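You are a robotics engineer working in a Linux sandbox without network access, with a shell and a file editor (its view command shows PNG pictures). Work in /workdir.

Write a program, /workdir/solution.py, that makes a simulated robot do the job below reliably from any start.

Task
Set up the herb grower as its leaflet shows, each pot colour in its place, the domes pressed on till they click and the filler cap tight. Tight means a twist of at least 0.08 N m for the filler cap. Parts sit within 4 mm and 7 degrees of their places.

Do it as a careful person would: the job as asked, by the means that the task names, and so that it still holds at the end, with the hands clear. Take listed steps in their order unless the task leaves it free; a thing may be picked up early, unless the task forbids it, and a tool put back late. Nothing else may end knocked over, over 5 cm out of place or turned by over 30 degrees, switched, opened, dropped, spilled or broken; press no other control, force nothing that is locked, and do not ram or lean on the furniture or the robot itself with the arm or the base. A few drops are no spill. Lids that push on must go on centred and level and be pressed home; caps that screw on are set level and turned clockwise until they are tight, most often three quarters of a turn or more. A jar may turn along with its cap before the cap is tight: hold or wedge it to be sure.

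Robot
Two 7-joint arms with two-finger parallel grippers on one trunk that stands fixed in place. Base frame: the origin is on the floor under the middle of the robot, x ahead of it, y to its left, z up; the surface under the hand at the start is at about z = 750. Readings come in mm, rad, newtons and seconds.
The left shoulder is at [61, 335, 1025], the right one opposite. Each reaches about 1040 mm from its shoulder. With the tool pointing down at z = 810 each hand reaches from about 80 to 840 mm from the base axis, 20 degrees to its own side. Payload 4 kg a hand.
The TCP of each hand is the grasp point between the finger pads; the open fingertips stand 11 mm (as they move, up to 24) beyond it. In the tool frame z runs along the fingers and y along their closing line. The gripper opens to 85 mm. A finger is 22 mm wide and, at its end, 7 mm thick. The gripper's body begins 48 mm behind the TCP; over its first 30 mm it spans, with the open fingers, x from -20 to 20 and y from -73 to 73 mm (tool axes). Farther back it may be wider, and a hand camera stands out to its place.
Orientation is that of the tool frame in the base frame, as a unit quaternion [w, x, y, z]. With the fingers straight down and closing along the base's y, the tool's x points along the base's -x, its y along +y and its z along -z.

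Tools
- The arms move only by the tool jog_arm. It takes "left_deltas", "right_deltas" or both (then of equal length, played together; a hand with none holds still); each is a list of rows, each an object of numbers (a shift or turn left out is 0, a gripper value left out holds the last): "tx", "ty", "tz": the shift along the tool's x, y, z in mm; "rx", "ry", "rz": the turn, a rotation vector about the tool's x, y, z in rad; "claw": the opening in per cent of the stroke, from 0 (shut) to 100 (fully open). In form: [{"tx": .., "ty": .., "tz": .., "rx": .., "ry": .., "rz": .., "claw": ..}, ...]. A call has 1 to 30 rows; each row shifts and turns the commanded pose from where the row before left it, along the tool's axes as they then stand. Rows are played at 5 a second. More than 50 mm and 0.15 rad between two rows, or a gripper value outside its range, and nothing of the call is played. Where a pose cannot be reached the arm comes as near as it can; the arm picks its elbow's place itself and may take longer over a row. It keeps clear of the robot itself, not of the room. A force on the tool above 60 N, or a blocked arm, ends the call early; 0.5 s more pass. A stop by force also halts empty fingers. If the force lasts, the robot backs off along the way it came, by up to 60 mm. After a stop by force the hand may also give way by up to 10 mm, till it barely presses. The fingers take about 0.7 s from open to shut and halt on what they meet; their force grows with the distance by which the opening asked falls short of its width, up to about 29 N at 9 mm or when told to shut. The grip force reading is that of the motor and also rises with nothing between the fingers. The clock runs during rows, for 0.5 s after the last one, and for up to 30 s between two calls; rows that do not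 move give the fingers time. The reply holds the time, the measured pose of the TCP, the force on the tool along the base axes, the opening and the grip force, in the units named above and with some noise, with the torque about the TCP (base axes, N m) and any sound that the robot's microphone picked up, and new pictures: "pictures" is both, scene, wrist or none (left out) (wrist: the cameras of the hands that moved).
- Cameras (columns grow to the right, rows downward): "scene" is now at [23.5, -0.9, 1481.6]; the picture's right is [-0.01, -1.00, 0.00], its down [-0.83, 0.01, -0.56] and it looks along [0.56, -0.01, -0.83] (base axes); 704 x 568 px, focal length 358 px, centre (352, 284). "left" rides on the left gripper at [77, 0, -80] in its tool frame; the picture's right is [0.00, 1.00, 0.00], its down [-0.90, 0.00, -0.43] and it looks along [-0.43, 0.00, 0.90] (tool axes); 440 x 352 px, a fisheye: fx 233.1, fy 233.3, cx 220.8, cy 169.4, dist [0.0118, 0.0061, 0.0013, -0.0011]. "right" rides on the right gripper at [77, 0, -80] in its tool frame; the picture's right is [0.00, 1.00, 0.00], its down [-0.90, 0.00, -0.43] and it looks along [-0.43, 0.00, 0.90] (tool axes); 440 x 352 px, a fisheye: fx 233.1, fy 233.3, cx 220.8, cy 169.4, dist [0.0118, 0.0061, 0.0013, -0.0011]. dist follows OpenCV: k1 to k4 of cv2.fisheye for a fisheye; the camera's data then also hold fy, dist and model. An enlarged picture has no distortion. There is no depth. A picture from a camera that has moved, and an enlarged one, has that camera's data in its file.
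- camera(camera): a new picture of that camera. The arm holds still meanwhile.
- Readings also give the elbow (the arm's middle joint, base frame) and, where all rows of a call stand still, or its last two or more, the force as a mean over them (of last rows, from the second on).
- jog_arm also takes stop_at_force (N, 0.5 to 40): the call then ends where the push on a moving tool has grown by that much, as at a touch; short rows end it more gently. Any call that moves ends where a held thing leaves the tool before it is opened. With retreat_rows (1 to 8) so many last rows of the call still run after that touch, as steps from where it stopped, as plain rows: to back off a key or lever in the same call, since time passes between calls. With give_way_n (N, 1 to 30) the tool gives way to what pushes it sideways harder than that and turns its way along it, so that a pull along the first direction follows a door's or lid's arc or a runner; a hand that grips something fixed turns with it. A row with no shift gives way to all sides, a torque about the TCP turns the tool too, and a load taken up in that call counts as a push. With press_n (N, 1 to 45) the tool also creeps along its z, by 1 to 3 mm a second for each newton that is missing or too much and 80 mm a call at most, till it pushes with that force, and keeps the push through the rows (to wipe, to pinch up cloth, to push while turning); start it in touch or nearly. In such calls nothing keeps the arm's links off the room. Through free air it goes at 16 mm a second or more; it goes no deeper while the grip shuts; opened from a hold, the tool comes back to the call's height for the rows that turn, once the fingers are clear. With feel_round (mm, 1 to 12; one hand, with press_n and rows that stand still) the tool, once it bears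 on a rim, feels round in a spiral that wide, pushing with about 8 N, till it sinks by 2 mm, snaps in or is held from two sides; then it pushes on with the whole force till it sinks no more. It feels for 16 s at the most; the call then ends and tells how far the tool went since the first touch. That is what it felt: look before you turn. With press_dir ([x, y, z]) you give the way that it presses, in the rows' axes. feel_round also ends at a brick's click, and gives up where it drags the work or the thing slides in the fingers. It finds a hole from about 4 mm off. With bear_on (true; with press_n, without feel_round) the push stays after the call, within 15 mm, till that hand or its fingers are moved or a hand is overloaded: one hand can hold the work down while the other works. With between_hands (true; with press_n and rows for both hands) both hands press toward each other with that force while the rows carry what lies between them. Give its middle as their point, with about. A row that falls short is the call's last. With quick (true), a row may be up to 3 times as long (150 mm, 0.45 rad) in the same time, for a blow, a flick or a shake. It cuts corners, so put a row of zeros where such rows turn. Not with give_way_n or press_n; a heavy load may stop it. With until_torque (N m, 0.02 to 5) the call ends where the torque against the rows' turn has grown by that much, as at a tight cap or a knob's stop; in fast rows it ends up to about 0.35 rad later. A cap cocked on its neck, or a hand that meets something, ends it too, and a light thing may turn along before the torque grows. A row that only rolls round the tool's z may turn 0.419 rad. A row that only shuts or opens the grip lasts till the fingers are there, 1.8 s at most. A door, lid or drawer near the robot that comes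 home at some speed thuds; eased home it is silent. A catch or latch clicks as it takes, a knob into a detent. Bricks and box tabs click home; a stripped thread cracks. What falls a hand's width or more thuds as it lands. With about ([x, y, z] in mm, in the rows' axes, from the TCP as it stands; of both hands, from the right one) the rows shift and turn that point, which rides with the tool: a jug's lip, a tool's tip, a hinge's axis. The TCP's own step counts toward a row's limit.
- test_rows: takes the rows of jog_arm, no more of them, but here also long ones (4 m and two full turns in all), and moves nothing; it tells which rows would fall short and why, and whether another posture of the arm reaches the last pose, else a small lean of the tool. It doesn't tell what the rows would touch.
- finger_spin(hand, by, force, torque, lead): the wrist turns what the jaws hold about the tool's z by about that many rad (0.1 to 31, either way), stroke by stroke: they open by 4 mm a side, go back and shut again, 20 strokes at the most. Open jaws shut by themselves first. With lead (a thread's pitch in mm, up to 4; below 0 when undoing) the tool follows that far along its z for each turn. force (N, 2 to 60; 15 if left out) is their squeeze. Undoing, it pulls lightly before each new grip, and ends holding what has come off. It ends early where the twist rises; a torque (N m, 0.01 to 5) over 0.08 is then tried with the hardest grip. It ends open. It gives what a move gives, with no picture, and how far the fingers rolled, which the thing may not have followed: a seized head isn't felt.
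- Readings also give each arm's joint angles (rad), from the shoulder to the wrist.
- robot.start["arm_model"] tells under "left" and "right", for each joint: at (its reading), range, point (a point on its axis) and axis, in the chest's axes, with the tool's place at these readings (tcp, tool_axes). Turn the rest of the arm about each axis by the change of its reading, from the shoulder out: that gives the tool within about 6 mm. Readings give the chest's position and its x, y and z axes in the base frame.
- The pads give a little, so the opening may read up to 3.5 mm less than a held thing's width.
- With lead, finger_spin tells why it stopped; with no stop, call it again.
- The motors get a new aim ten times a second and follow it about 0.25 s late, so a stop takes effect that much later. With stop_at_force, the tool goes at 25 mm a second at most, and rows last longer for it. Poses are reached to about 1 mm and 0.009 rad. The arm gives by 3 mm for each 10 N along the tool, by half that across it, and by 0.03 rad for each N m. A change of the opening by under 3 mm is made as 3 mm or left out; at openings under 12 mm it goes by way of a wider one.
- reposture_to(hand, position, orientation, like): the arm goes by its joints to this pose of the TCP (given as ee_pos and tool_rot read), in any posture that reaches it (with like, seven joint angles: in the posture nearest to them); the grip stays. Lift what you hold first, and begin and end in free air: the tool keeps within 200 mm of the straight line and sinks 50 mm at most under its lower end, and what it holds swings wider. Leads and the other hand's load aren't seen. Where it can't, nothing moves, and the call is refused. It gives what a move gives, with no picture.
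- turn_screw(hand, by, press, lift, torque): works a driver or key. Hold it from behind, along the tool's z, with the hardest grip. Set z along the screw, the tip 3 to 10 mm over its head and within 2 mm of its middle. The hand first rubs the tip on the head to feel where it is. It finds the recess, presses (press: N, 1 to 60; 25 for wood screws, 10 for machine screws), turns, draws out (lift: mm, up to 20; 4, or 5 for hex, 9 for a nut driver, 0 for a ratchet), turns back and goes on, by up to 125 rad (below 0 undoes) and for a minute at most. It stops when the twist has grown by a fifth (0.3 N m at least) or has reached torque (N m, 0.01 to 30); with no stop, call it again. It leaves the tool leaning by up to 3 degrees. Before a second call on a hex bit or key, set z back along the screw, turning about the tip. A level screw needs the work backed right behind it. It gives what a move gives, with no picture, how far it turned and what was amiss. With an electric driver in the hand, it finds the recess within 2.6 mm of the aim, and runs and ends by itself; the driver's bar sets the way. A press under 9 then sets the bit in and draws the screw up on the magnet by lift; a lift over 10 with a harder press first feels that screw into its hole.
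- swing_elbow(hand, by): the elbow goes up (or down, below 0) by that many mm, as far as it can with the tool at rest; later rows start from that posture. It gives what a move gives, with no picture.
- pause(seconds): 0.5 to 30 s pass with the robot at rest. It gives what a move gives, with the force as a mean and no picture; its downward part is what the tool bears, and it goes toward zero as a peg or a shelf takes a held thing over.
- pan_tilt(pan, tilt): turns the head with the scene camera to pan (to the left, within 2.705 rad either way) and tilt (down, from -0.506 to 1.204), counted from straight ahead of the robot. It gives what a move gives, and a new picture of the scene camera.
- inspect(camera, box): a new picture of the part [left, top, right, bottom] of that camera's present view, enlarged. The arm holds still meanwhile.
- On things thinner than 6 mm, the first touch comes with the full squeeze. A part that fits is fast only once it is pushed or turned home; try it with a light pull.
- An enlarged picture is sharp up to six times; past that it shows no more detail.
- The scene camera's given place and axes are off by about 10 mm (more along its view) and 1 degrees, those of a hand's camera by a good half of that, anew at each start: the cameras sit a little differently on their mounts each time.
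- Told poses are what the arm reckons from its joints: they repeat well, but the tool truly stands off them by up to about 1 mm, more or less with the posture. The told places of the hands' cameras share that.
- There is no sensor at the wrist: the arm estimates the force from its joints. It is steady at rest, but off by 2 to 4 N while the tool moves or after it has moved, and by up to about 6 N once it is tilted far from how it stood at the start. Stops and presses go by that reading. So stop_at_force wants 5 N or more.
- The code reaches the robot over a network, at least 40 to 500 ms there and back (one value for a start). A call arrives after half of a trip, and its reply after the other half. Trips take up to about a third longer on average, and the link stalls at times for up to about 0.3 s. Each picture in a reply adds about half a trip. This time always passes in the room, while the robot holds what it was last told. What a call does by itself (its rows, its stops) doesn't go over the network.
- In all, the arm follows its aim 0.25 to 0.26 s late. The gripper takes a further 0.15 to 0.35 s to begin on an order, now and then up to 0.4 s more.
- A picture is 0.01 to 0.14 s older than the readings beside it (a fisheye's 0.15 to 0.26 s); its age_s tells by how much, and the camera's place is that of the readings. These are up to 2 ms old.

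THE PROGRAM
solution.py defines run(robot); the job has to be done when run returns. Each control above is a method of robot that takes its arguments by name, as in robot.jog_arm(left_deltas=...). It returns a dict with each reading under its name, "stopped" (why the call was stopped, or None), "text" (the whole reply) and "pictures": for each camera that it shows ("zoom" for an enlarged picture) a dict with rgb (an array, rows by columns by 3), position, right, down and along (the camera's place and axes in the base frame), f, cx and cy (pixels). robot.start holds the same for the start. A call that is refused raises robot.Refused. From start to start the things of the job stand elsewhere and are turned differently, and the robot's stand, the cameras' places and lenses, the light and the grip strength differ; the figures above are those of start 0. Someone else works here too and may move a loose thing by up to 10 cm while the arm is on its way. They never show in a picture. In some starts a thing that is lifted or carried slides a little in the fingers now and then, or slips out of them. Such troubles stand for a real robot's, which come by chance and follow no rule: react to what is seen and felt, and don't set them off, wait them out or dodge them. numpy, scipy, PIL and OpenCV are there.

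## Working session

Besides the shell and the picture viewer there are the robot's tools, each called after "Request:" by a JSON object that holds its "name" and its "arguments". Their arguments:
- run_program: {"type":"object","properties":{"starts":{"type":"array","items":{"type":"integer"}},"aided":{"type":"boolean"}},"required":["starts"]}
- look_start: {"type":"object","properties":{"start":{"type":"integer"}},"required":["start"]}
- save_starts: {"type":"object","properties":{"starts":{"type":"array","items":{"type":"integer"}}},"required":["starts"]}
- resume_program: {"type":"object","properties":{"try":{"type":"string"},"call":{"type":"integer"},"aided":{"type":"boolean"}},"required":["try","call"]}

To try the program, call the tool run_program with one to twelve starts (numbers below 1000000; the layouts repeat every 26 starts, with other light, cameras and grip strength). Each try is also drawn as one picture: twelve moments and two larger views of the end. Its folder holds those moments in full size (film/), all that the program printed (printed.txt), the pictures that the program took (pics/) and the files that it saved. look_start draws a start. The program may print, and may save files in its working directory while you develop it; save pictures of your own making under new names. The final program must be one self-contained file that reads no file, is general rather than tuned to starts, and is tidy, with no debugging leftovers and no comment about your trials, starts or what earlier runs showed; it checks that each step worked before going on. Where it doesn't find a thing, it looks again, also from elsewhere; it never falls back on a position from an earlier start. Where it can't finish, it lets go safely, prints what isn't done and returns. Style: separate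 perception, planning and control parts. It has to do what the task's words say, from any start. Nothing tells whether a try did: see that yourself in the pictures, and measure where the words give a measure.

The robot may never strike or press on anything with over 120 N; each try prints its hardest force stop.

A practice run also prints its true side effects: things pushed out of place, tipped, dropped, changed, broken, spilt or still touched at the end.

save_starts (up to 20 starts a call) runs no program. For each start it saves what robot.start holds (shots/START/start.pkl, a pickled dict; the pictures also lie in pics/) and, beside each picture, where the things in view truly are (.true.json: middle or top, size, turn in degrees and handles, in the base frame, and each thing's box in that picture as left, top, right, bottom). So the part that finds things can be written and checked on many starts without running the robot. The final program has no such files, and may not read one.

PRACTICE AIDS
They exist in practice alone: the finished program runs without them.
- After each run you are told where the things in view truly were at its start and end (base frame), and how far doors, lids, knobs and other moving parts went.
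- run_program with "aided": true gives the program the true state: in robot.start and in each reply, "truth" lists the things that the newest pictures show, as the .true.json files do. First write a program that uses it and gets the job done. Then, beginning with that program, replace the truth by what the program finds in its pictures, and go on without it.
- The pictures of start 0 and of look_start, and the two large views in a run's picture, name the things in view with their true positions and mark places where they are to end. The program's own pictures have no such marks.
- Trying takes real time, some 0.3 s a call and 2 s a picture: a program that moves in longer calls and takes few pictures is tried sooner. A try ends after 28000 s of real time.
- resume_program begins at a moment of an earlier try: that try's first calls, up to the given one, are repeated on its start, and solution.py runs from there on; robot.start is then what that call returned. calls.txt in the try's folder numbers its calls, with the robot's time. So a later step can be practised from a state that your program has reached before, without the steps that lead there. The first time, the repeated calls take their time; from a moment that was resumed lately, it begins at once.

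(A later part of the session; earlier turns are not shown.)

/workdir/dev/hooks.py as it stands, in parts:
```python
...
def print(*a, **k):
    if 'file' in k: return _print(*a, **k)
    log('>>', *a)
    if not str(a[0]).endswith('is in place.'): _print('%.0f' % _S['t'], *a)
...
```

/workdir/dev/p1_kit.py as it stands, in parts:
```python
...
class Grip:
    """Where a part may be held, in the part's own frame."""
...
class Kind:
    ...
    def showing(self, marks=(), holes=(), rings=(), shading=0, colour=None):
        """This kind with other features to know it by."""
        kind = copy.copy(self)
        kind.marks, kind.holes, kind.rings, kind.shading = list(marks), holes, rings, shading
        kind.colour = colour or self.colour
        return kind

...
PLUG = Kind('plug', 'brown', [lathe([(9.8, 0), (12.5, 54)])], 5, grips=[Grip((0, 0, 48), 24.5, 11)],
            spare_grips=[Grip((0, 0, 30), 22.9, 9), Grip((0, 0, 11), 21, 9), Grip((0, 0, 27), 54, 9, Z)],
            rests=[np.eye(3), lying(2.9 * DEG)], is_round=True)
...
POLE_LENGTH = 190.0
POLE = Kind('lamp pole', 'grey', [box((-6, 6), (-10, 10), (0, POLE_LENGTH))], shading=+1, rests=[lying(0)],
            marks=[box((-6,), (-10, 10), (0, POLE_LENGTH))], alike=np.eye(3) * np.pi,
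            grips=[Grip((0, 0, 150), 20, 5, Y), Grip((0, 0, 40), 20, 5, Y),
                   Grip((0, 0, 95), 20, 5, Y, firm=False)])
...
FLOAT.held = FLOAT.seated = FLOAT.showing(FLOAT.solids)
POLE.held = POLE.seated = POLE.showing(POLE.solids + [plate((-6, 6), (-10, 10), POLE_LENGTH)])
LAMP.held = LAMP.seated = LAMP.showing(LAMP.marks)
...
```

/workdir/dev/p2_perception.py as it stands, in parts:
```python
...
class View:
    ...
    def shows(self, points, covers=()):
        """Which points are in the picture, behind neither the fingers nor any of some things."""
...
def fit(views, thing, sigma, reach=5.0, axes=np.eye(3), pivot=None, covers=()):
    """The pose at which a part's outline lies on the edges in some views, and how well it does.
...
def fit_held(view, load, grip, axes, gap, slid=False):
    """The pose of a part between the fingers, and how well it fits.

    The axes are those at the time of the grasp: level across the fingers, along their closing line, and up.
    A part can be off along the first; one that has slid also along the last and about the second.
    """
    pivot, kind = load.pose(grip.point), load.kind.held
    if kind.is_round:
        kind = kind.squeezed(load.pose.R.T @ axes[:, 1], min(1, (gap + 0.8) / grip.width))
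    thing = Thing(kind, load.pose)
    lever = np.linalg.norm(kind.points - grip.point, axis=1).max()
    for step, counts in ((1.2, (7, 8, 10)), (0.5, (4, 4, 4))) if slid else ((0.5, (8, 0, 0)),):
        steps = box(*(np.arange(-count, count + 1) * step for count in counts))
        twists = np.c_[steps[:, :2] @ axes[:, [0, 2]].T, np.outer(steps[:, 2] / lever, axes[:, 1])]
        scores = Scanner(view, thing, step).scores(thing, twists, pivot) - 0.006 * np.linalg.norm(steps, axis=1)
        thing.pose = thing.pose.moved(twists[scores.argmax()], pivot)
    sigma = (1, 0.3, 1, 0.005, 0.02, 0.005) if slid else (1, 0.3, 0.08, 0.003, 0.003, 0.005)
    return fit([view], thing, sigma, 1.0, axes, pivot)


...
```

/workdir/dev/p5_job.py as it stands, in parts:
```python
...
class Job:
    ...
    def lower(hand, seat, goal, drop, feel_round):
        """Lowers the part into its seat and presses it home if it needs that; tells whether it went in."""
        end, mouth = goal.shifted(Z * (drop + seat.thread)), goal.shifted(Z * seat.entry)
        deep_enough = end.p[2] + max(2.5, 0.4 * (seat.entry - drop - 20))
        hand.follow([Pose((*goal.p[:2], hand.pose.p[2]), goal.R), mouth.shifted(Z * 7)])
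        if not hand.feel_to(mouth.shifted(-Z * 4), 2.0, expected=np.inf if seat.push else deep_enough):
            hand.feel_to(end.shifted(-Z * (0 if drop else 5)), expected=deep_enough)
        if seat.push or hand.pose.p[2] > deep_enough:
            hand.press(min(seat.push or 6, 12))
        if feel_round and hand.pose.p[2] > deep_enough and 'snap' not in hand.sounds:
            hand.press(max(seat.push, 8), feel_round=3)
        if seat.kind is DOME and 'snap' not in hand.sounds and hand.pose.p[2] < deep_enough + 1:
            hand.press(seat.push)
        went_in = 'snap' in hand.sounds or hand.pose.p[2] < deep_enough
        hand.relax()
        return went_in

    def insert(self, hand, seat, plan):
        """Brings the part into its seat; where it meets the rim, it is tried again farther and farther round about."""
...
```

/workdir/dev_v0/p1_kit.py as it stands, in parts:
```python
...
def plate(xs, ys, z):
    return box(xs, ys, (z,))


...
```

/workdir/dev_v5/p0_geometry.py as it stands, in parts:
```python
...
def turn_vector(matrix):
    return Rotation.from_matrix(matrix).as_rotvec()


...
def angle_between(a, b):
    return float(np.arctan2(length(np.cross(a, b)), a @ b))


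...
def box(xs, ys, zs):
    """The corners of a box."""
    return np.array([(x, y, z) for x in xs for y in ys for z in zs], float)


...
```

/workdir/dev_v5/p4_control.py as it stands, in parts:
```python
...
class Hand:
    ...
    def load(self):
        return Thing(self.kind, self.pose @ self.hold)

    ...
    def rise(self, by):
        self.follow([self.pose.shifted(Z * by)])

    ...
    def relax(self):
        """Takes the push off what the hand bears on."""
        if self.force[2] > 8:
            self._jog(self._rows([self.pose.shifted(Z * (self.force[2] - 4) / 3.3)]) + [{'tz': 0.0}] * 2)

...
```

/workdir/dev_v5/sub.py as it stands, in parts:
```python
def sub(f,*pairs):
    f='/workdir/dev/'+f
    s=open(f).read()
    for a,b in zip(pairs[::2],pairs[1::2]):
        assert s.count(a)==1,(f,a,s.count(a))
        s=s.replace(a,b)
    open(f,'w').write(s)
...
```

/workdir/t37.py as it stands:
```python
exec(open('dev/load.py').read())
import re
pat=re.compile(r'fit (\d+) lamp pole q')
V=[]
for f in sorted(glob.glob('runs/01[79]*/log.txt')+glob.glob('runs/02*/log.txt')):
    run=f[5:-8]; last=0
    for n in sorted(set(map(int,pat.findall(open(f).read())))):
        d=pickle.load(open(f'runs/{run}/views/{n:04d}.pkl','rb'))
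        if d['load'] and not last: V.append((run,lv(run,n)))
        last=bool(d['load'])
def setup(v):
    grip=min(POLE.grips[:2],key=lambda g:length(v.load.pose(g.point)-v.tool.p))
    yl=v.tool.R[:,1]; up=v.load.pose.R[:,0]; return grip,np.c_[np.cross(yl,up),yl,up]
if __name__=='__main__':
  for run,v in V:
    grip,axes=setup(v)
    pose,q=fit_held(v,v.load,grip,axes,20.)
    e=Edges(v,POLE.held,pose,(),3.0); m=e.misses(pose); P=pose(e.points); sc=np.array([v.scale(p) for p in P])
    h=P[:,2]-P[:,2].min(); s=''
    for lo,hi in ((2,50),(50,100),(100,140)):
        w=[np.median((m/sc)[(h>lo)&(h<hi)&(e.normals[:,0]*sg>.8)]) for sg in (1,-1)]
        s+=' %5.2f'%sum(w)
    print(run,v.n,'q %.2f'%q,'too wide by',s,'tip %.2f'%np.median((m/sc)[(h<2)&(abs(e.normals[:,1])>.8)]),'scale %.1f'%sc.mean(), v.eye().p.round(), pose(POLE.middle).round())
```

```bash
cd /workdir; cat > tmp/e.py <<'E'
import sys; sys.path.insert(0,'dev')
from sub import *
sub('p1_kit.py',"Grip((0, 0, 27), 54, 9, Z)","Grip((0, 0, 28), 56, 9, Z)",
"POLE.held = POLE.seated = POLE.showing(POLE.solids + [plate((-6, 6), (-10, 10), POLE_LENGTH)])",
"""POLE.held = POLE.showing([box((-6, 6), (-9.75, 9.75), (0, POLE_LENGTH))])
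POLE.seated = POLE.showing(POLE.solids + [plate((-6, 6), (-10, 10), POLE_LENGTH)])""")
sub('p2_perception.py',
"""    A part can be off along the first; one that has slid also along the last and about the second.
""","""    A part can be off along the first; one that has slid also along the last and about the second.
    The pole is only taken to turn, since a shift would look no different at the one end of it that shows.
""",
"""    for step, counts in ((1.2, (7, 8, 10)), (0.5, (4, 4, 4))) if slid else ((0.5, (8, 0, 0)),):
        steps = box(*(np.arange(-count, count + 1) * step for count in counts))
""","""    play = np.array((0, 0, 15) if load.kind is POLE else (7, 8, 10) if slid else (2, 0, 0))
    for step, counts in ((1.2, play), (0.5, 4 * (play > 0))):
        steps = box(*(np.arange(-count, count + 1) * step for count in counts))
""",
"""    sigma = (1, 0.3, 1, 0.005, 0.02, 0.005) if slid else (1, 0.3, 0.08, 0.003, 0.003, 0.005)
    return fit([view], thing, sigma, 1.0, axes, pivot)
""","""    along, up, about = np.where(play > 0, (1, 1, 0.02), (0.08, 0.08, 0.003))
    return fit([view], thing, (along, 0.3, up, 0.004, about, 0.005), 1.0, axes, pivot)
""")
sub('p5_job.py',
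"""        went_in = 'snap' in hand.sounds or hand.pose.p[2] < deep_enough
        hand.relax()
        return went_in
""","""        if 'snap' in hand.sounds or hand.pose.p[2] < deep_enough:
            hand.relax()
            return True
        hand.rise(max(5.0, mouth.p[2] + 7 - hand.pose.p[2]))
        return False
""")
E
python3 tmp/e.py; cat > t38.py <<'E'
exec(open('t37.py').read().split("if __name__")[0])
for run,v in V[:-1]:
    grip,axes=setup(v)
    pose,q=fit_held(v,v.load,grip,axes,20.)
    T=[t for t in v.truth if t['name']=='lamp pole'][0]
    print(run,v.n,'q %.2f'%q,(pose(POLE.middle)-T['centre']).round(1),'tilt %.1f'%np.degrees(angle_between(pose.R[:,2],Z)),T['tilt'],'turned',np.degrees(turn_vector(pose.R@v.load.pose.R.T)).round(1))
E
python3 t38.py; ./mk.sh dev/x_drop.py; rm -rf dev_v6; cp -r dev dev_v6
```

```text
017_start47 523 q 0.96 [ 0.3  0.8 -0.1] tilt 0.7 179 turned [ 0.3  0.3 -0. ]
019_start26 461 q 0.99 [-0.  -1.  -0.6] tilt 179.1 179 turned [ 0.2 -0.6  0. ]
019_start27 472 q 0.96 [ 0.6 -0.5 -0.3] tilt 179.8 180 turned [-0.2  0.   0. ]
019_start28 465 q 0.99 [ 0.7 -0.4  0.2] tilt 0.5 180 turned [-0. -0.  0.]
019_start28 497 q 0.92 [ 0.4 -0.5 -0.8] tilt 0.3 180 turned [ 0.1 -0.3  0. ]
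019_start30 475 q 0.99 [ 0.4 -0.6  0.6] tilt 179.7 180 turned [ 0.1  0.1 -0. ]
019_start31 488 q 0.99 [-0.3 -0.5 -0.3] tilt 179.5 180 turned [-0.2 -0.2  0. ]
019_start35 525 q 0.97 [ 0.2 -0.4 -0.5] tilt 179.5 180 turned [ 0.3 -0.7 -0. ]
019_start37 481 q 0.99 [0.7 0.1 1.5] tilt 179.2 179 turned [ 0.6 -0.3 -0. ]
019_start41 567 q 0.96 [ 0.5 -0.4 -0.4] tilt 0.4 180 turned [-0.1 -0.4  0. ]
019_start42 474 q 0.90 [0.9 0.8 0.6] tilt 179.7 180 turned [ 0.   0.2 -0. ]
019_start44 594 q 0.97 [ 1.3 -0.1  0.3] tilt 178.8 179 turned [ 0.4 -0.9 -0. ]
019_start50 488 q 0.90 [ 0.1  0.3 -0.3] tilt 179.8 180 turned [-0.3  0.3 -0. ]
020_start29 549 q 0.98 [ 0.5 -0.8 -0.4] tilt 3.8 3 turned [ 0.1 -3.9  0. ]
2321 solution.py
```

Request:
{"name": "run_program", "arguments": {"starts": [52,53,54,55,56,57,58,59,60,61,62,63], "aided": true}}

```text
start 52: the program ran to its end; ended at 1305 s after 773 calls; force stops 0; side effects: none; picture: runs/021_start52/film.png
truly, at the start (base frame, mm): pot deck middle [414.0, 255.0, 765.0], turned -14.0 degrees; green net pot middle [599.0, 135.0, 776.0], turned -18.0 degrees; seedling plug middle [547.0, -246.0, 777.0], turned 148.0 degrees; purple net pot middle [682.0, 129.0, 776.0], turned -7.0 degrees; seedling plug middle [403.0, -474.0, 777.0], turned -170.0 degrees; yellow net pot middle [854.0, 265.0, 776.0], turned -109.0 degrees; seedling plug middle [592.0, -415.0, 777.0], turned 96.0 degrees; yellow net pot middle [585.0, 465.0, 776.0], turned -14.0 degrees; seedling plug middle [449.0, -86.0, 777.0], turned 153.0 degrees; green net pot middle [869.0, 354.0, 776.0], turned 63.0 degrees; seedling plug middle [378.0, -119.0, 777.0], turned 121.0 degrees; level float middle [822.0, -299.0, 790.0], turned 27.0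 degrees; lamp pole middle [582.0, 403.0, 756.0], turned -88.0 degrees; grow lamp middle [642.0, -292.0, 766.0], turned -90.0 degrees; grow dome middle [715.0, -57.0, 768.0], turned -101.0 degrees; grow dome middle [437.0, -24.0, 768.0], turned -133.0 degrees
truly, at the end (base frame, mm): pot deck middle [565.0, -40.0, 827.0], turned -90.0 degrees; green net pot middle [599.0, 35.0, 810.0], turned -14.0 degrees; seedling plug middle [599.0, -39.0, 815.0], turned 171.0 degrees; purple net pot middle [598.0, -39.0, 810.0], turned -19.0 degrees; seedling plug middle [534.0, -82.0, 815.0], turned -125.0 degrees; yellow net pot middle [600.0, -116.0, 810.0], turned -168.0 degrees; seedling plug middle [533.0, -2.0, 815.0], turned 149.0 degrees; yellow net pot middle [534.0, -2.0, 810.0], turned -75.0 degrees; seedling plug middle [600.0, 35.0, 815.0], turned 168.0 degrees; green net pot middle [534.0, -80.0, 810.0], turned -20.0 degrees; seedling plug middle [599.0, -115.0, 815.0], turned 101.0 degrees; level float middle [520.0, 55.0, 815.0], turned -20.0 degrees; lamp pole middle [648.0, -41.0, 875.0], turned 90.0 degrees; grow lamp middle [596.0, -41.0, 956.0], turned -90.0 degrees; grow dome middle [599.0, 35.0, 847.0], turned -86.0 degrees; grow dome middle [598.0, -39.0, 847.0], turned -117.0 degrees
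423 Looking again: the dome left the fingers.
592 Starting this step anew: no grasp on a dome is free.
728 Starting this step anew: no grasp on a dome is free.
880 Looking again: the dome left the fingers.
1126 Looking again: the level float left the fingers.
1305 The herb grower is set up.

start 53: the program ran to its end; ended at 1563 s after 880 calls; force stops 0; side effects: none; picture: runs/021_start53/film.png
truly, at the start (base frame, mm): pot deck middle [599.0, 314.0, 765.0], turned 163.0 degrees; green net pot middle [484.0, 540.0, 776.0], turned -9.0 degrees; seedling plug middle [864.0, -311.0, 777.0], turned 150.0 degrees; purple net pot middle [859.0, 391.0, 776.0], turned -7.0 degrees; seedling plug middle [567.0, -482.0, 777.0], turned -92.0 degrees; yellow net pot middle [716.0, -23.0, 776.0], turned -56.0 degrees; seedling plug middle [614.0, -432.0, 777.0], turned -132.0 degrees; yellow net pot middle [820.0, 314.0, 776.0], turned -109.0 degrees; seedling plug middle [507.0, -387.0, 782.0], turned 159.0 degrees; green net pot middle [709.0, 55.0, 776.0], turned -76.0 degrees; seedling plug middle [347.0, -479.0, 777.0], turned -39.0 degrees; level float middle [570.0, -356.0, 790.0], turned 19.0 degrees; lamp pole middle [557.0, 475.0, 756.0], turned -88.0 degrees; grow lamp middle [683.0, -242.0, 766.0], turned -91.0 degrees; grow dome middle [707.0, 136.0, 768.0], turned -172.0 degrees; grow dome middle [790.0, -289.0, 768.0], turned -174.0 degrees
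truly, at the end (base frame, mm): pot deck middle [566.0, 11.0, 827.0], turned -90.0 degrees; green net pot middle [534.0, -28.0, 810.0], turned -75.0 degrees; seedling plug middle [601.0, 87.0, 815.0], turned -141.0 degrees; purple net pot middle [601.0, 12.0, 810.0], turned -40.0 degrees; seedling plug middle [534.0, 51.0, 815.0], turned -160.0 degrees; yellow net pot middle [601.0, -63.0, 810.0], turned -55.0 degrees; seedling plug middle [602.0, -63.0, 815.0], turned -83.0 degrees; yellow net pot middle [535.0, 52.0, 810.0], turned -166.0 degrees; seedling plug middle [602.0, 12.0, 815.0], turned -167.0 degrees; green net pot middle [601.0, 87.0, 810.0], turned -77.0 degrees; seedling plug middle [534.0, -27.0, 815.0], turned 39.0 degrees; level float middle [570.0, -356.0, 790.0], turned 19.0 degrees; lamp pole middle [557.0, 475.0, 756.0], turned -88.0 degrees; grow lamp middle [683.0, -242.0, 766.0], turned -91.0 degrees; grow dome middle [601.0, 87.0, 847.0], turned 26.0 degrees; grow dome middle [601.0, -63.0, 847.0], turned -146.0 degrees
407 Looking again: the plug left the fingers.
461 Putting the plug back: the place for the plug is not where it was.
619 Looking again: the dome left the fingers.
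932 Looking again: the filler cap left the fingers.
1242 Putting the filler cap back: the filler cap does not go in.
1466 Putting the filler cap back: the filler cap does not go in.
1563 Not in place: filler cap, level float, lamp pole, lamp.
                                  ^^^^^^^^^^^^^^^^^^^^^^^^^^^^^^
KeyError: 'dev time cap'

start 54: the program ran to its end; ended at 1323 s after 813 calls; force stops 0; side effects: none; picture: runs/021_start54/film.png
truly, at the start (base frame, mm): pot deck middle [410.0, 188.0, 765.0], turned -94.0 degrees; green net pot middle [882.0, 347.0, 776.0], turned -122.0 degrees; seedling plug middle [395.0, -414.0, 777.0], turned 109.0 degrees; purple net pot middle [543.0, 178.0, 776.0], turned 162.0 degrees; seedling plug middle [659.0, -457.0, 777.0], turned -155.0 degrees; yellow net pot middle [725.0, -115.0, 776.0], turned 160.0 degrees; seedling plug middle [862.0, -359.0, 777.0], turned -136.0 degrees; yellow net pot middle [682.0, 185.0, 776.0], turned -46.0 degrees; seedling plug middle [350.0, -500.0, 777.0], turned -35.0 degrees; green net pot middle [757.0, 316.0, 776.0], turned 119.0 degrees; seedling plug middle [699.0, -206.0, 777.0], turned -94.0 degrees; level float middle [581.0, -397.0, 790.0], turned -45.0 degrees; lamp pole middle [505.0, 374.0, 756.0], turned -106.0 degrees; grow lamp middle [690.0, -331.0, 766.0], turned -92.0 degrees; grow dome middle [375.0, -61.0, 768.0], turned -67.0 degrees; grow dome middle [358.0, -194.0, 768.0], turned 180.0 degrees
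truly, at the end (base frame, mm): pot deck middle [567.0, -91.0, 827.0], turned -91.0 degrees; green net pot middle [534.0, -130.0, 810.0], turned 44.0 degrees; seedling plug middle [599.0, -165.0, 815.0], turned 133.0 degrees; purple net pot middle [601.0, -91.0, 810.0], turned 163.0 degrees; seedling plug middle [602.0, -92.0, 815.0], turned -124.0 degrees; yellow net pot middle [599.0, -166.0, 810.0], turned 143.0 degrees; seedling plug middle [536.0, -51.0, 815.0], turned -93.0 degrees; yellow net pot middle [536.0, -50.0, 810.0], turned -75.0 degrees; seedling plug middle [535.0, -129.0, 815.0], turned 25.0 degrees; green net pot middle [602.0, -17.0, 810.0], turned 88.0 degrees; seedling plug middle [603.0, -16.0, 815.0], turned -79.0 degrees; level float middle [525.0, 6.0, 815.0], turned 14.0 degrees; lamp pole middle [650.0, -94.0, 875.0], turned 89.0 degrees; grow lamp middle [598.0, -92.0, 956.0], turned -91.0 degrees; grow dome middle [602.0, -17.0, 847.0], turned -86.0 degrees; grow dome middle [599.0, -166.0, 847.0], turned 164.0 degrees
247 Looking again: the green pot left the fingers.
343 Looking again: the plug left the fingers.
622 Looking again: the dome left the fingers.
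679 Starting this step anew: no grasp on a dome is free.
763 Starting this step anew: no grasp on a dome is free.
1113 Looking again: the level float left the fingers.
1253 Putting the lamp back: the place for the lamp is not where it was.
1323 The herb grower is set up.

start 55: the program ran to its end; ended at 1386 s after 766 calls; force stops 0; side effects: none; picture: runs/021_start55/film.png
truly, at the start (base frame, mm): pot deck middle [411.0, 230.0, 765.0], turned -163.0 degrees; green net pot middle [672.0, 195.0, 776.0], turned 30.0 degrees; seedling plug middle [431.0, -94.0, 777.0], turned -137.0 degrees; purple net pot middle [856.0, 189.0, 776.0], turned -1.0 degrees; seedling plug middle [563.0, -535.0, 777.0], turned 68.0 degrees; yellow net pot middle [728.0, 113.0, 776.0], turned -8.0 degrees; seedling plug middle [414.0, -294.0, 777.0], turned -72.0 degrees; yellow net pot middle [701.0, 423.0, 776.0], turned -79.0 degrees; seedling plug middle [359.0, -138.0, 777.0], turned 89.0 degrees; green net pot middle [849.0, 305.0, 776.0], turned -123.0 degrees; seedling plug middle [783.0, -479.0, 777.0], turned -80.0 degrees; level float middle [567.0, -301.0, 790.0], turned -76.0 degrees; lamp pole middle [500.0, 455.0, 756.0], turned -71.0 degrees; grow lamp middle [697.0, -337.0, 766.0], turned -89.0 degrees; grow dome middle [723.0, -27.0, 768.0], turned 148.0 degrees; grow dome middle [407.0, -349.0, 768.0], turned -98.0 degrees
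truly, at the end (base frame, mm): pot deck middle [565.0, -41.0, 827.0], turned -90.0 degrees; green net pot middle [600.0, 33.0, 810.0], turned 15.0 degrees; seedling plug middle [601.0, 34.0, 815.0], turned -134.0 degrees; purple net pot middle [599.0, -41.0, 810.0], turned 28.0 degrees; seedling plug middle [534.0, 1.0, 815.0], turned -117.0 degrees; yellow net pot middle [598.0, -117.0, 810.0], turned -42.0 degrees; seedling plug middle [598.0, -118.0, 815.0], turned -63.0 degrees; yellow net pot middle [533.0, 0.0, 810.0], turned -124.0 degrees; seedling plug middle [601.0, -41.0, 815.0], turned 79.0 degrees; green net pot middle [534.0, -82.0, 810.0], turned 166.0 degrees; seedling plug middle [534.0, -83.0, 815.0], turned -19.0 degrees; level float middle [567.0, -301.0, 790.0], turned -76.0 degrees; lamp pole middle [500.0, 455.0, 756.0], turned -71.0 degrees; grow lamp middle [697.0, -337.0, 766.0], turned -89.0 degrees; grow dome middle [600.0, 33.0, 847.0], turned 137.0 degrees; grow dome middle [599.0, -41.0, 847.0], turned -72.0 degrees
544 Looking again: the dome left the fingers.
1153 Looking again: the filler cap left the fingers.
1275 Starting this step anew: no filler cap is in sight.
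1372 Giving up: no filler cap is in sight.
1386 Not in place: filler cap, level float, lamp pole, lamp.

start 56: the program ran to its end; ended at 1305 s after 800 calls; force stops 0; side effects: none; picture: runs/021_start56/film.png
truly, at the start (base frame, mm): pot deck middle [456.0, 227.0, 765.0], turned 163.0 degrees; green net pot middle [565.0, 435.0, 776.0], turned -87.0 degrees; seedling plug middle [831.0, -477.0, 777.0], turned -72.0 degrees; purple net pot middle [881.0, 241.0, 776.0], turned -69.0 degrees; seedling plug middle [415.0, -532.0, 777.0], turned 174.0 degrees; yellow net pot middle [707.0, -130.0, 776.0], turned 154.0 degrees; seedling plug middle [426.0, -47.0, 777.0], turned 11.0 degrees; yellow net pot middle [722.0, 316.0, 776.0], turned 72.0 degrees; seedling plug middle [364.0, -254.0, 777.0], turned 63.0 degrees; green net pot middle [717.0, 138.0, 776.0], turned 11.0 degrees; seedling plug middle [437.0, -168.0, 777.0], turned -136.0 degrees; level float middle [464.0, -613.0, 790.0], turned -39.0 degrees; lamp pole middle [565.0, 362.0, 756.0], turned -89.0 degrees; grow lamp middle [694.0, -355.0, 766.0], turned -90.0 degrees; grow dome middle [645.0, -548.0, 768.0], turned -72.0 degrees; grow dome middle [572.0, -363.0, 768.0], turned 164.0 degrees
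truly, at the end (base frame, mm): pot deck middle [568.0, -92.0, 827.0], turned -93.0 degrees; green net pot middle [534.0, -129.0, 810.0], turned -146.0 degrees; seedling plug middle [534.0, -130.0, 815.0], turned 3.0 degrees; purple net pot middle [601.0, -92.0, 810.0], turned -78.0 degrees; seedling plug middle [539.0, -50.0, 815.0], turned -130.0 degrees; yellow net pot middle [599.0, -168.0, 810.0], turned -48.0 degrees; seedling plug middle [606.0, -18.0, 815.0], turned 85.0 degrees; yellow net pot middle [539.0, -49.0, 810.0], turned 14.0 degrees; seedling plug middle [600.0, -170.0, 815.0], turned 64.0 degrees; green net pot middle [606.0, -18.0, 810.0], turned -36.0 degrees; seedling plug middle [600.0, -91.0, 815.0], turned -129.0 degrees; level float middle [529.0, 6.0, 815.0], turned 33.0 degrees; lamp pole middle [652.0, -96.0, 875.0], turned 87.0 degrees; grow lamp middle [599.0, -93.0, 956.0], turned -93.0 degrees; grow dome middle [539.0, -49.0, 847.0], turned -14.0 degrees; grow dome middle [606.0, -18.0, 847.0], turned -169.0 degrees
210 Looking again: the yellow pot left the fingers.
382 Looking again: the plug left the fingers.
709 The fingers missed the dome.
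744 Looking again: the dome left the fingers.
768 Starting this step anew: no grasp on a dome is free.
823 Starting this step anew: no grasp on a dome is free.
1133 Looking again: the level float left the fingers.
1305 The herb grower is set up.

start 57: the program ran to its end; ended at 383 s after 184 calls; force stops 0; side effects: hg dome4 on the floor; picture: runs/021_start57/film.png
truly, at the start (base frame, mm): pot deck middle [506.0, 158.0, 765.0], turned 177.0 degrees; green net pot middle [840.0, 189.0, 776.0], turned 92.0 degrees; seedling plug middle [441.0, -94.0, 777.0], turned 54.0 degrees; purple net pot middle [670.0, 322.0, 776.0], turned 87.0 degrees; seedling plug middle [582.0, -307.0, 777.0], turned 29.0 degrees; yellow net pot middle [790.0, 303.0, 776.0], turned 31.0 degrees; seedling plug middle [359.0, -525.0, 777.0], turned -156.0 degrees; yellow net pot middle [686.0, 86.0, 776.0], turned 128.0 degrees; seedling plug middle [620.0, -539.0, 777.0], turned -118.0 degrees; green net pot middle [740.0, 6.0, 776.0], turned -11.0 degrees; seedling plug middle [484.0, -415.0, 782.0], turned -96.0 degrees; level float middle [846.0, -546.0, 790.0], turned 168.0 degrees; lamp pole middle [517.0, 396.0, 756.0], turned -68.0 degrees; grow lamp middle [685.0, -337.0, 766.0], turned -94.0 degrees; grow dome middle [905.0, -364.0, 768.0], turned 49.0 degrees; grow dome middle [719.0, -111.0, 768.0], turned -126.0 degrees
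truly, at the end (base frame, mm): pot deck middle [455.0, -507.0, 776.0], turned -57.0 degrees; green net pot middle [840.0, 189.0, 776.0], turned 92.0 degrees; seedling plug middle [441.0, -94.0, 777.0], turned 54.0 degrees; purple net pot middle [670.0, 322.0, 776.0], turned 87.0 degrees; seedling plug middle [582.0, -307.0, 777.0], turned 29.0 degrees; yellow net pot middle [790.0, 303.0, 776.0], turned 31.0 degrees; seedling plug middle [359.0, -525.0, 777.0], turned -156.0 degrees; yellow net pot middle [686.0, 86.0, 776.0], turned 128.0 degrees; seedling plug middle [620.0, -539.0, 777.0], turned -118.0 degrees; green net pot middle [740.0, 6.0, 776.0], turned -11.0 degrees; seedling plug middle [452.0, -417.0, 761.0], turned -78.0 degrees; level float middle [846.0, -546.0, 790.0], turned 168.0 degrees; lamp pole middle [517.0, 396.0, 756.0], turned -68.0 degrees; grow lamp middle [685.0, -337.0, 766.0], turned -94.0 degrees; grow dome middle [905.0, -364.0, 768.0], turned 49.0 degrees; grow dome middle [719.0, -111.0, 768.0], turned -126.0 degrees
256 Putting the pot deck back: the place for the pot deck is not where it was.
267 Starting this step anew: the right arm does not reach [507. 180. 805.].
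267 The right hand could not be cleared: there is no room for the pot deck.
382 Giving up: no pot deck is in sight.
382 The right hand could not be cleared: there is no room for the pot deck.
382 Not in place: pot deck, green pot, purple pot, yellow pot, yellow pot, green pot, plug, plug, plug, plug, plug, dome, dome, dome, dome, dome, filler cap, level float, lamp pole, lamp.

start 58: the program ran to its end; ended at 1015 s after 578 calls; force stops 0; side effects: none; picture: runs/021_start58/film.png
truly, at the start (base frame, mm): pot deck middle [498.0, 254.0, 765.0], turned -85.0 degrees; green net pot middle [745.0, 478.0, 776.0], turned -29.0 degrees; seedling plug middle [444.0, -90.0, 777.0], turned -131.0 degrees; purple net pot middle [368.0, 415.0, 776.0], turned 84.0 degrees; seedling plug middle [352.0, -139.0, 777.0], turned -4.0 degrees; yellow net pot middle [709.0, -120.0, 776.0], turned 169.0 degrees; seedling plug middle [329.0, -207.0, 777.0], turned -72.0 degrees; yellow net pot middle [647.0, 478.0, 776.0], turned 81.0 degrees; seedling plug middle [340.0, -366.0, 777.0], turned -11.0 degrees; green net pot middle [717.0, 59.0, 776.0], turned 55.0 degrees; seedling plug middle [576.0, -489.0, 777.0], turned 176.0 degrees; level float middle [385.0, -442.0, 790.0], turned 138.0 degrees; lamp pole middle [521.0, 414.0, 756.0], turned -87.0 degrees; grow lamp middle [737.0, -435.0, 766.0], turned -78.0 degrees; grow dome middle [440.0, -13.0, 768.0], turned 169.0 degrees; grow dome middle [407.0, -315.0, 768.0], turned 71.0 degrees
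truly, at the end (base frame, mm): pot deck middle [565.0, -39.0, 827.0], turned -90.0 degrees; green net pot middle [533.0, -78.0, 810.0], turned -104.0 degrees; seedling plug middle [598.0, 34.0, 815.0], turned -134.0 degrees; purple net pot middle [599.0, -39.0, 810.0], turned -48.0 degrees; seedling plug middle [599.0, -38.0, 815.0], turned -12.0 degrees; yellow net pot middle [599.0, -113.0, 810.0], turned 135.0 degrees; seedling plug middle [600.0, -113.0, 815.0], turned -84.0 degrees; yellow net pot middle [532.0, 2.0, 810.0], turned 17.0 degrees; seedling plug middle [532.0, 2.0, 815.0], turned 39.0 degrees; green net pot middle [599.0, 36.0, 810.0], turned 44.0 degrees; seedling plug middle [533.0, -79.0, 815.0], turned -134.0 degrees; level float middle [521.0, 57.0, 815.0], turned -131.0 degrees; lamp pole middle [649.0, -40.0, 875.0], turned -90.0 degrees; grow lamp middle [596.0, -40.0, 956.0], turned -90.0 degrees; grow dome middle [599.0, 36.0, 847.0], turned -149.0 degrees; grow dome middle [532.0, 2.0, 847.0], turned 101.0 degrees
453 Looking again: the dome left the fingers.
799 Looking again: the level float left the fingers.
893 Looking again: the lamp pole left the fingers.
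1015 The herb grower is set up.

start 59: the program ran to its end; ended at 949 s after 603 calls; force stops 0; side effects: none; picture: runs/021_start59/film.png
truly, at the start (base frame, mm): pot deck middle [441.0, 307.0, 765.0], turned 86.0 degrees; green net pot middle [820.0, 530.0, 776.0], turned -41.0 degrees; seedling plug middle [558.0, -184.0, 777.0], turned 22.0 degrees; purple net pot middle [712.0, 176.0, 776.0], turned 27.0 degrees; seedling plug middle [577.0, -400.0, 777.0], turned 151.0 degrees; yellow net pot middle [699.0, 317.0, 776.0], turned -161.0 degrees; seedling plug middle [600.0, -233.0, 777.0], turned 17.0 degrees; yellow net pot middle [622.0, 506.0, 776.0], turned 97.0 degrees; seedling plug middle [374.0, -365.0, 777.0], turned -180.0 degrees; green net pot middle [736.0, 11.0, 776.0], turned -78.0 degrees; seedling plug middle [426.0, -195.0, 777.0], turned 125.0 degrees; level float middle [334.0, -187.0, 790.0], turned -21.0 degrees; lamp pole middle [690.0, 446.0, 756.0], turned -88.0 degrees; grow lamp middle [701.0, -257.0, 766.0], turned -93.0 degrees; grow dome middle [721.0, -88.0, 768.0], turned -105.0 degrees; grow dome middle [434.0, -69.0, 768.0], turned 168.0 degrees
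truly, at the end (base frame, mm): pot deck middle [565.0, 11.0, 827.0], turned -90.0 degrees; green net pot middle [533.0, -29.0, 810.0], turned 87.0 degrees; seedling plug middle [599.0, 87.0, 815.0], turned 37.0 degrees; purple net pot middle [600.0, 12.0, 810.0], turned 70.0 degrees; seedling plug middle [535.0, -28.0, 815.0], turned -164.0 degrees; yellow net pot middle [533.0, 51.0, 810.0], turned 165.0 degrees; seedling plug middle [602.0, -66.0, 815.0], turned 54.0 degrees; yellow net pot middle [600.0, -65.0, 810.0], turned 45.0 degrees; seedling plug middle [533.0, 51.0, 815.0], turned -140.0 degrees; green net pot middle [600.0, 86.0, 810.0], turned -79.0 degrees; seedling plug middle [602.0, 12.0, 815.0], turned 122.0 degrees; level float middle [334.0, -187.0, 790.0], turned -21.0 degrees; lamp pole middle [690.0, 446.0, 756.0], turned -88.0 degrees; grow lamp middle [701.0, -257.0, 766.0], turned -93.0 degrees; grow dome middle [600.0, 86.0, 847.0], turned -90.0 degrees; grow dome middle [600.0, 12.0, 847.0], turned 167.0 degrees
265 Looking again: the green pot left the fingers.
416 Looking again: the plug left the fingers.
626 Looking again: the dome left the fingers.
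692 Starting this step anew: no grasp on a dome is free.
752 Starting this step anew: no grasp on a dome is free.
943 Giving up: no grasp on a dome is free.
949 Not in place: dome, filler cap, level float, lamp pole, lamp.

start 60: the program ran to its end; ended at 677 s after 421 calls; force stops 0; side effects: none; picture: runs/021_start60/film.png
truly, at the start (base frame, mm): pot deck middle [466.0, 291.0, 765.0], turned -159.0 degrees; green net pot middle [653.0, 452.0, 776.0], turned 60.0 degrees; seedling plug middle [417.0, -23.0, 777.0], turned 88.0 degrees; purple net pot middle [749.0, 490.0, 776.0], turned 1.0 degrees; seedling plug middle [870.0, -336.0, 777.0], turned -161.0 degrees; yellow net pot middle [844.0, 290.0, 776.0], turned 7.0 degrees; seedling plug middle [349.0, -47.0, 777.0], turned -172.0 degrees; yellow net pot middle [504.0, 513.0, 776.0], turned 85.0 degrees; seedling plug middle [714.0, -63.0, 777.0], turned -88.0 degrees; green net pot middle [669.0, 233.0, 776.0], turned 40.0 degrees; seedling plug middle [399.0, -415.0, 777.0], turned -106.0 degrees; level float middle [328.0, -178.0, 790.0], turned -124.0 degrees; lamp pole middle [491.0, 448.0, 756.0], turned -84.0 degrees; grow lamp middle [682.0, -224.0, 766.0], turned -87.0 degrees; grow dome middle [575.0, -157.0, 768.0], turned -90.0 degrees; grow dome middle [385.0, -238.0, 768.0], turned 154.0 degrees
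truly, at the end (base frame, mm): pot deck middle [565.0, 10.0, 827.0], turned -90.0 degrees; green net pot middle [534.0, -30.0, 810.0], turned 2.0 degrees; seedling plug middle [600.0, 9.0, 815.0], turned 101.0 degrees; purple net pot middle [599.0, 9.0, 810.0], turned -29.0 degrees; seedling plug middle [599.0, -66.0, 815.0], turned -101.0 degrees; yellow net pot middle [599.0, -66.0, 810.0], turned -39.0 degrees; seedling plug middle [504.0, -49.0, 836.0], turned -157.0 degrees; yellow net pot middle [533.0, 50.0, 810.0], turned 11.0 degrees; seedling plug middle [599.0, 86.0, 815.0], turned -71.0 degrees; green net pot middle [599.0, 85.0, 810.0], turned 24.0 degrees; seedling plug middle [533.0, 51.0, 815.0], turned -52.0 degrees; level float middle [328.0, -178.0, 790.0], turned -124.0 degrees; lamp pole middle [491.0, 448.0, 756.0], turned -84.0 degrees; grow lamp middle [682.0, -224.0, 766.0], turned -87.0 degrees; grow dome middle [575.0, -157.0, 768.0], turned -90.0 degrees; grow dome middle [385.0, -238.0, 768.0], turned 154.0 degrees
351 Looking again: the plug left the fingers.
500 Starting this step anew: no grasp on a plug is free.
583 Starting this step anew: no grasp on a plug is free.
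669 Giving up: no grasp on a plug is free.
677 Not in place: plug, dome, dome, dome, dome, dome, filler cap, level float, lamp pole, lamp.

start 61: the program ran to its end; ended at 84 s after 52 calls; force stops 0; side effects: none; picture: runs/021_start61/film.png
truly, at the start (base frame, mm): pot deck middle [600.0, 161.0, 765.0], turned -90.0 degrees; green net pot middle [839.0, 192.0, 776.0], turned -17.0 degrees; seedling plug middle [387.0, -496.0, 777.0], turned -77.0 degrees; purple net pot middle [757.0, 216.0, 776.0], turned -126.0 degrees; seedling plug middle [669.0, -506.0, 777.0], turned 179.0 degrees; yellow net pot middle [707.0, -140.0, 776.0], turned -150.0 degrees; seedling plug middle [449.0, -516.0, 761.0], turned 107.0 degrees; yellow net pot middle [722.0, 330.0, 776.0], turned -102.0 degrees; seedling plug middle [357.0, -415.0, 777.0], turned 78.0 degrees; green net pot middle [397.0, 123.0, 776.0], turned 168.0 degrees; seedling plug middle [339.0, -488.0, 777.0], turned 17.0 degrees; level float middle [387.0, -223.0, 790.0], turned 83.0 degrees; lamp pole middle [539.0, 312.0, 756.0], turned -91.0 degrees; grow lamp middle [705.0, -369.0, 766.0], turned -88.0 degrees; grow dome middle [417.0, -98.0, 768.0], turned 130.0 degrees; grow dome middle [330.0, -327.0, 768.0], turned 128.0 degrees
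truly, at the end (base frame, mm): pot deck middle [600.0, 161.0, 765.0], turned -90.0 degrees; green net pot middle [839.0, 192.0, 776.0], turned -17.0 degrees; seedling plug middle [387.0, -496.0, 777.0], turned -77.0 degrees; purple net pot middle [757.0, 216.0, 776.0], turned -126.0 degrees; seedling plug middle [669.0, -506.0, 777.0], turned 179.0 degrees; yellow net pot middle [707.0, -140.0, 776.0], turned -150.0 degrees; seedling plug middle [449.0, -516.0, 761.0], turned 107.0 degrees; yellow net pot middle [722.0, 330.0, 776.0], turned -102.0 degrees; seedling plug middle [357.0, -415.0, 777.0], turned 78.0 degrees; green net pot middle [397.0, 123.0, 776.0], turned 168.0 degrees; seedling plug middle [339.0, -488.0, 777.0], turned 17.0 degrees; level float middle [387.0, -223.0, 790.0], turned 83.0 degrees; lamp pole middle [539.0, 312.0, 756.0], turned -91.0 degrees; grow lamp middle [705.0, -369.0, 766.0], turned -88.0 degrees; grow dome middle [417.0, -98.0, 768.0], turned 130.0 degrees; grow dome middle [330.0, -327.0, 768.0], turned 128.0 degrees
80 Giving up: the left arm does not reach [ 569. -145.  949.].
84 Not in place: pot deck, green pot, purple pot, yellow pot, yellow pot, green pot, plug, plug, plug, plug, plug, dome, dome, dome, dome, dome, filler cap, level float, lamp pole, lamp.

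start 62: the program ran to its end; ended at 1568 s after 959 calls; force stops 0; side effects: none; picture: runs/021_start62/film.png
truly, at the start (base frame, mm): pot deck middle [562.0, 322.0, 765.0], turned -11.0 degrees; green net pot middle [824.0, 197.0, 776.0], turned 119.0 degrees; seedling plug middle [435.0, -292.0, 777.0], turned -125.0 degrees; purple net pot middle [878.0, 350.0, 776.0], turned 151.0 degrees; seedling plug middle [412.0, -450.0, 777.0], turned 142.0 degrees; yellow net pot middle [802.0, -81.0, 776.0], turned 94.0 degrees; seedling plug middle [465.0, -367.0, 777.0], turned -10.0 degrees; yellow net pot middle [451.0, 163.0, 776.0], turned 39.0 degrees; seedling plug middle [527.0, -44.0, 777.0], turned 161.0 degrees; green net pot middle [824.0, 46.0, 776.0], turned 54.0 degrees; seedling plug middle [701.0, -413.0, 777.0], turned -11.0 degrees; level float middle [527.0, -392.0, 790.0], turned -23.0 degrees; lamp pole middle [621.0, 480.0, 756.0], turned -79.0 degrees; grow lamp middle [775.0, -268.0, 766.0], turned -85.0 degrees; grow dome middle [496.0, 37.0, 768.0], turned -50.0 degrees; grow dome middle [430.0, -73.0, 768.0], turned 122.0 degrees
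truly, at the end (base frame, mm): pot deck middle [666.0, 10.0, 827.0], turned -90.0 degrees; green net pot middle [636.0, -29.0, 810.0], turned 75.0 degrees; seedling plug middle [700.0, 9.0, 815.0], turned -166.0 degrees; purple net pot middle [701.0, 9.0, 810.0], turned 122.0 degrees; seedling plug middle [635.0, -30.0, 815.0], turned -178.0 degrees; yellow net pot middle [701.0, -65.0, 810.0], turned 124.0 degrees; seedling plug middle [636.0, 52.0, 815.0], turned -13.0 degrees; yellow net pot middle [635.0, 51.0, 810.0], turned 40.0 degrees; seedling plug middle [701.0, 84.0, 815.0], turned -172.0 degrees; green net pot middle [701.0, 84.0, 810.0], turned 39.0 degrees; seedling plug middle [702.0, -63.0, 815.0], turned 20.0 degrees; level float middle [527.0, -392.0, 790.0], turned -23.0 degrees; lamp pole middle [621.0, 480.0, 756.0], turned -79.0 degrees; grow lamp middle [775.0, -268.0, 766.0], turned -85.0 degrees; grow dome middle [701.0, 84.0, 847.0], turned -20.0 degrees; grow dome middle [701.0, 9.0, 847.0], turned 152.0 degrees
436 Looking again: the dome left the fingers.
674 Looking again: the filler cap left the fingers.
954 Putting the filler cap back: the filler cap does not go in.
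1173 Putting the filler cap back: the filler cap does not go in.
1390 Putting the filler cap back: the filler cap does not go in.
1568 Not in place: filler cap, level float, lamp pole, lamp.
                                  ^^^^^^^^^^^^^^^^^^^^^^^^^^^^^^
KeyError: 'dev time cap'

start 63: the program ran to its end; ended at 1564 s after 805 calls; force stops 0; side effects: none; picture: runs/021_start63/film.png
truly, at the start (base frame, mm): pot deck middle [469.0, 315.0, 765.0], turned -154.0 degrees; green net pot middle [414.0, 486.0, 776.0], turned 119.0 degrees; seedling plug middle [429.0, -302.0, 777.0], turned 142.0 degrees; purple net pot middle [782.0, 389.0, 776.0], turned -125.0 degrees; seedling plug middle [788.0, -314.0, 777.0], turned 47.0 degrees; yellow net pot middle [426.0, 50.0, 776.0], turned 102.0 degrees; seedling plug middle [707.0, 45.0, 777.0], turned 121.0 degrees; yellow net pot middle [614.0, 526.0, 776.0], turned -130.0 degrees; seedling plug middle [863.0, -409.0, 777.0], turned -39.0 degrees; green net pot middle [829.0, 529.0, 776.0], turned 136.0 degrees; seedling plug middle [595.0, -146.0, 777.0], turned -101.0 degrees; level float middle [565.0, -231.0, 790.0], turned 44.0 degrees; lamp pole middle [560.0, 460.0, 756.0], turned -90.0 degrees; grow lamp middle [694.0, -255.0, 766.0], turned -90.0 degrees; grow dome middle [395.0, -362.0, 768.0], turned -59.0 degrees; grow dome middle [431.0, -118.0, 768.0], turned -127.0 degrees
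truly, at the end (base frame, mm): pot deck middle [566.0, 9.0, 827.0], turned -90.0 degrees; green net pot middle [601.0, 83.0, 810.0], turned 75.0 degrees; seedling plug middle [600.0, -67.0, 815.0], turned 160.0 degrees; purple net pot middle [601.0, 9.0, 810.0], turned -157.0 degrees; seedling plug middle [590.0, -29.0, 836.0], turned -78.0 degrees; yellow net pot middle [536.0, 48.0, 810.0], turned 105.0 degrees; seedling plug middle [600.0, 84.0, 815.0], turned 128.0 degrees; yellow net pot middle [601.0, -67.0, 810.0], turned -172.0 degrees; seedling plug middle [536.0, -30.0, 815.0], turned 58.0 degrees; green net pot middle [535.0, -30.0, 810.0], turned 46.0 degrees; seedling plug middle [601.0, 10.0, 815.0], turned -122.0 degrees; level float middle [458.0, 172.0, 760.0], turned -175.0 degrees; lamp pole middle [560.0, 460.0, 756.0], turned -90.0 degrees; grow lamp middle [694.0, -255.0, 766.0], turned -90.0 degrees; grow dome middle [536.0, 48.0, 847.0], turned -8.0 degrees; grow dome middle [601.0, 9.0, 847.0], turned -129.0 degrees
430 Looking again: the plug left the fingers.
664 Looking again: the dome left the fingers.
960 Looking again: the level float left the fingers.
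1319 Putting the level float back: the level float does not go in.
1564 Not in place: level float, lamp pole, lamp.
                                  ^^^^^^^^^^^^^^^^^^^^^^^^^^^^^^
KeyError: 'dev time cap'
```

```bash
cd /workdir; ls; wc -l dev/p*.py dev/hooks.py; cat mk.sh; ls runs | tail -20
```

```text
alltruth.py
col.py
dev
dev_v0
dev_v1
dev_v2
dev_v3
dev_v4
dev_v5
dev_v6
fr.sh
lg.sh
meas.py
meas2.py
mk.sh
mont.py
ovm.py
pics
res.sh
runs
shots
solution.py
start0
t1.py
t10.py
t11.py
t12.py
t13.py
t14.py
t15.py
t16.py
t17.py
t18.py
t19.py
t2.py
t20.py
t21.py
t22.py
t23.py
t24.py
t25.py
t26.py
t27.py
t28.py
t29.py
t3.py
t30.py
t31.py
t32.py
t33.py
t34.py
t35.py
t36.py
t37.py
t38.py
t4.py
t5.py
t6.py
t7.py
t8.py
t9.py
tmp
   120 dev/p0_geometry.py
   268 dev/p1_kit.py
   769 dev/p2_perception.py
   341 dev/p3_planning.py
   184 dev/p4_control.py
   463 dev/p5_job.py
   144 dev/hooks.py
  2289 total
#!/bin/sh
# usage: mk.sh [final | extra.py]
cd /workdir
if [ "$1" = final ]; then cat dev/p[0-9]_*.py > solution.py; else cat dev/p[0-9]_*.py dev/hooks.py $1 > solution.py; fi
python3 -c "import ast;ast.parse(open('solution.py').read())" && wc -l solution.py
019_start31
019_start35
019_start37
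019_start41
019_start42
019_start44
019_start50
020_start29
021_start52
021_start53
021_start54
021_start55
021_start56
021_start57
021_start58
021_start59
021_start60
021_start61
021_start62
021_start63
```

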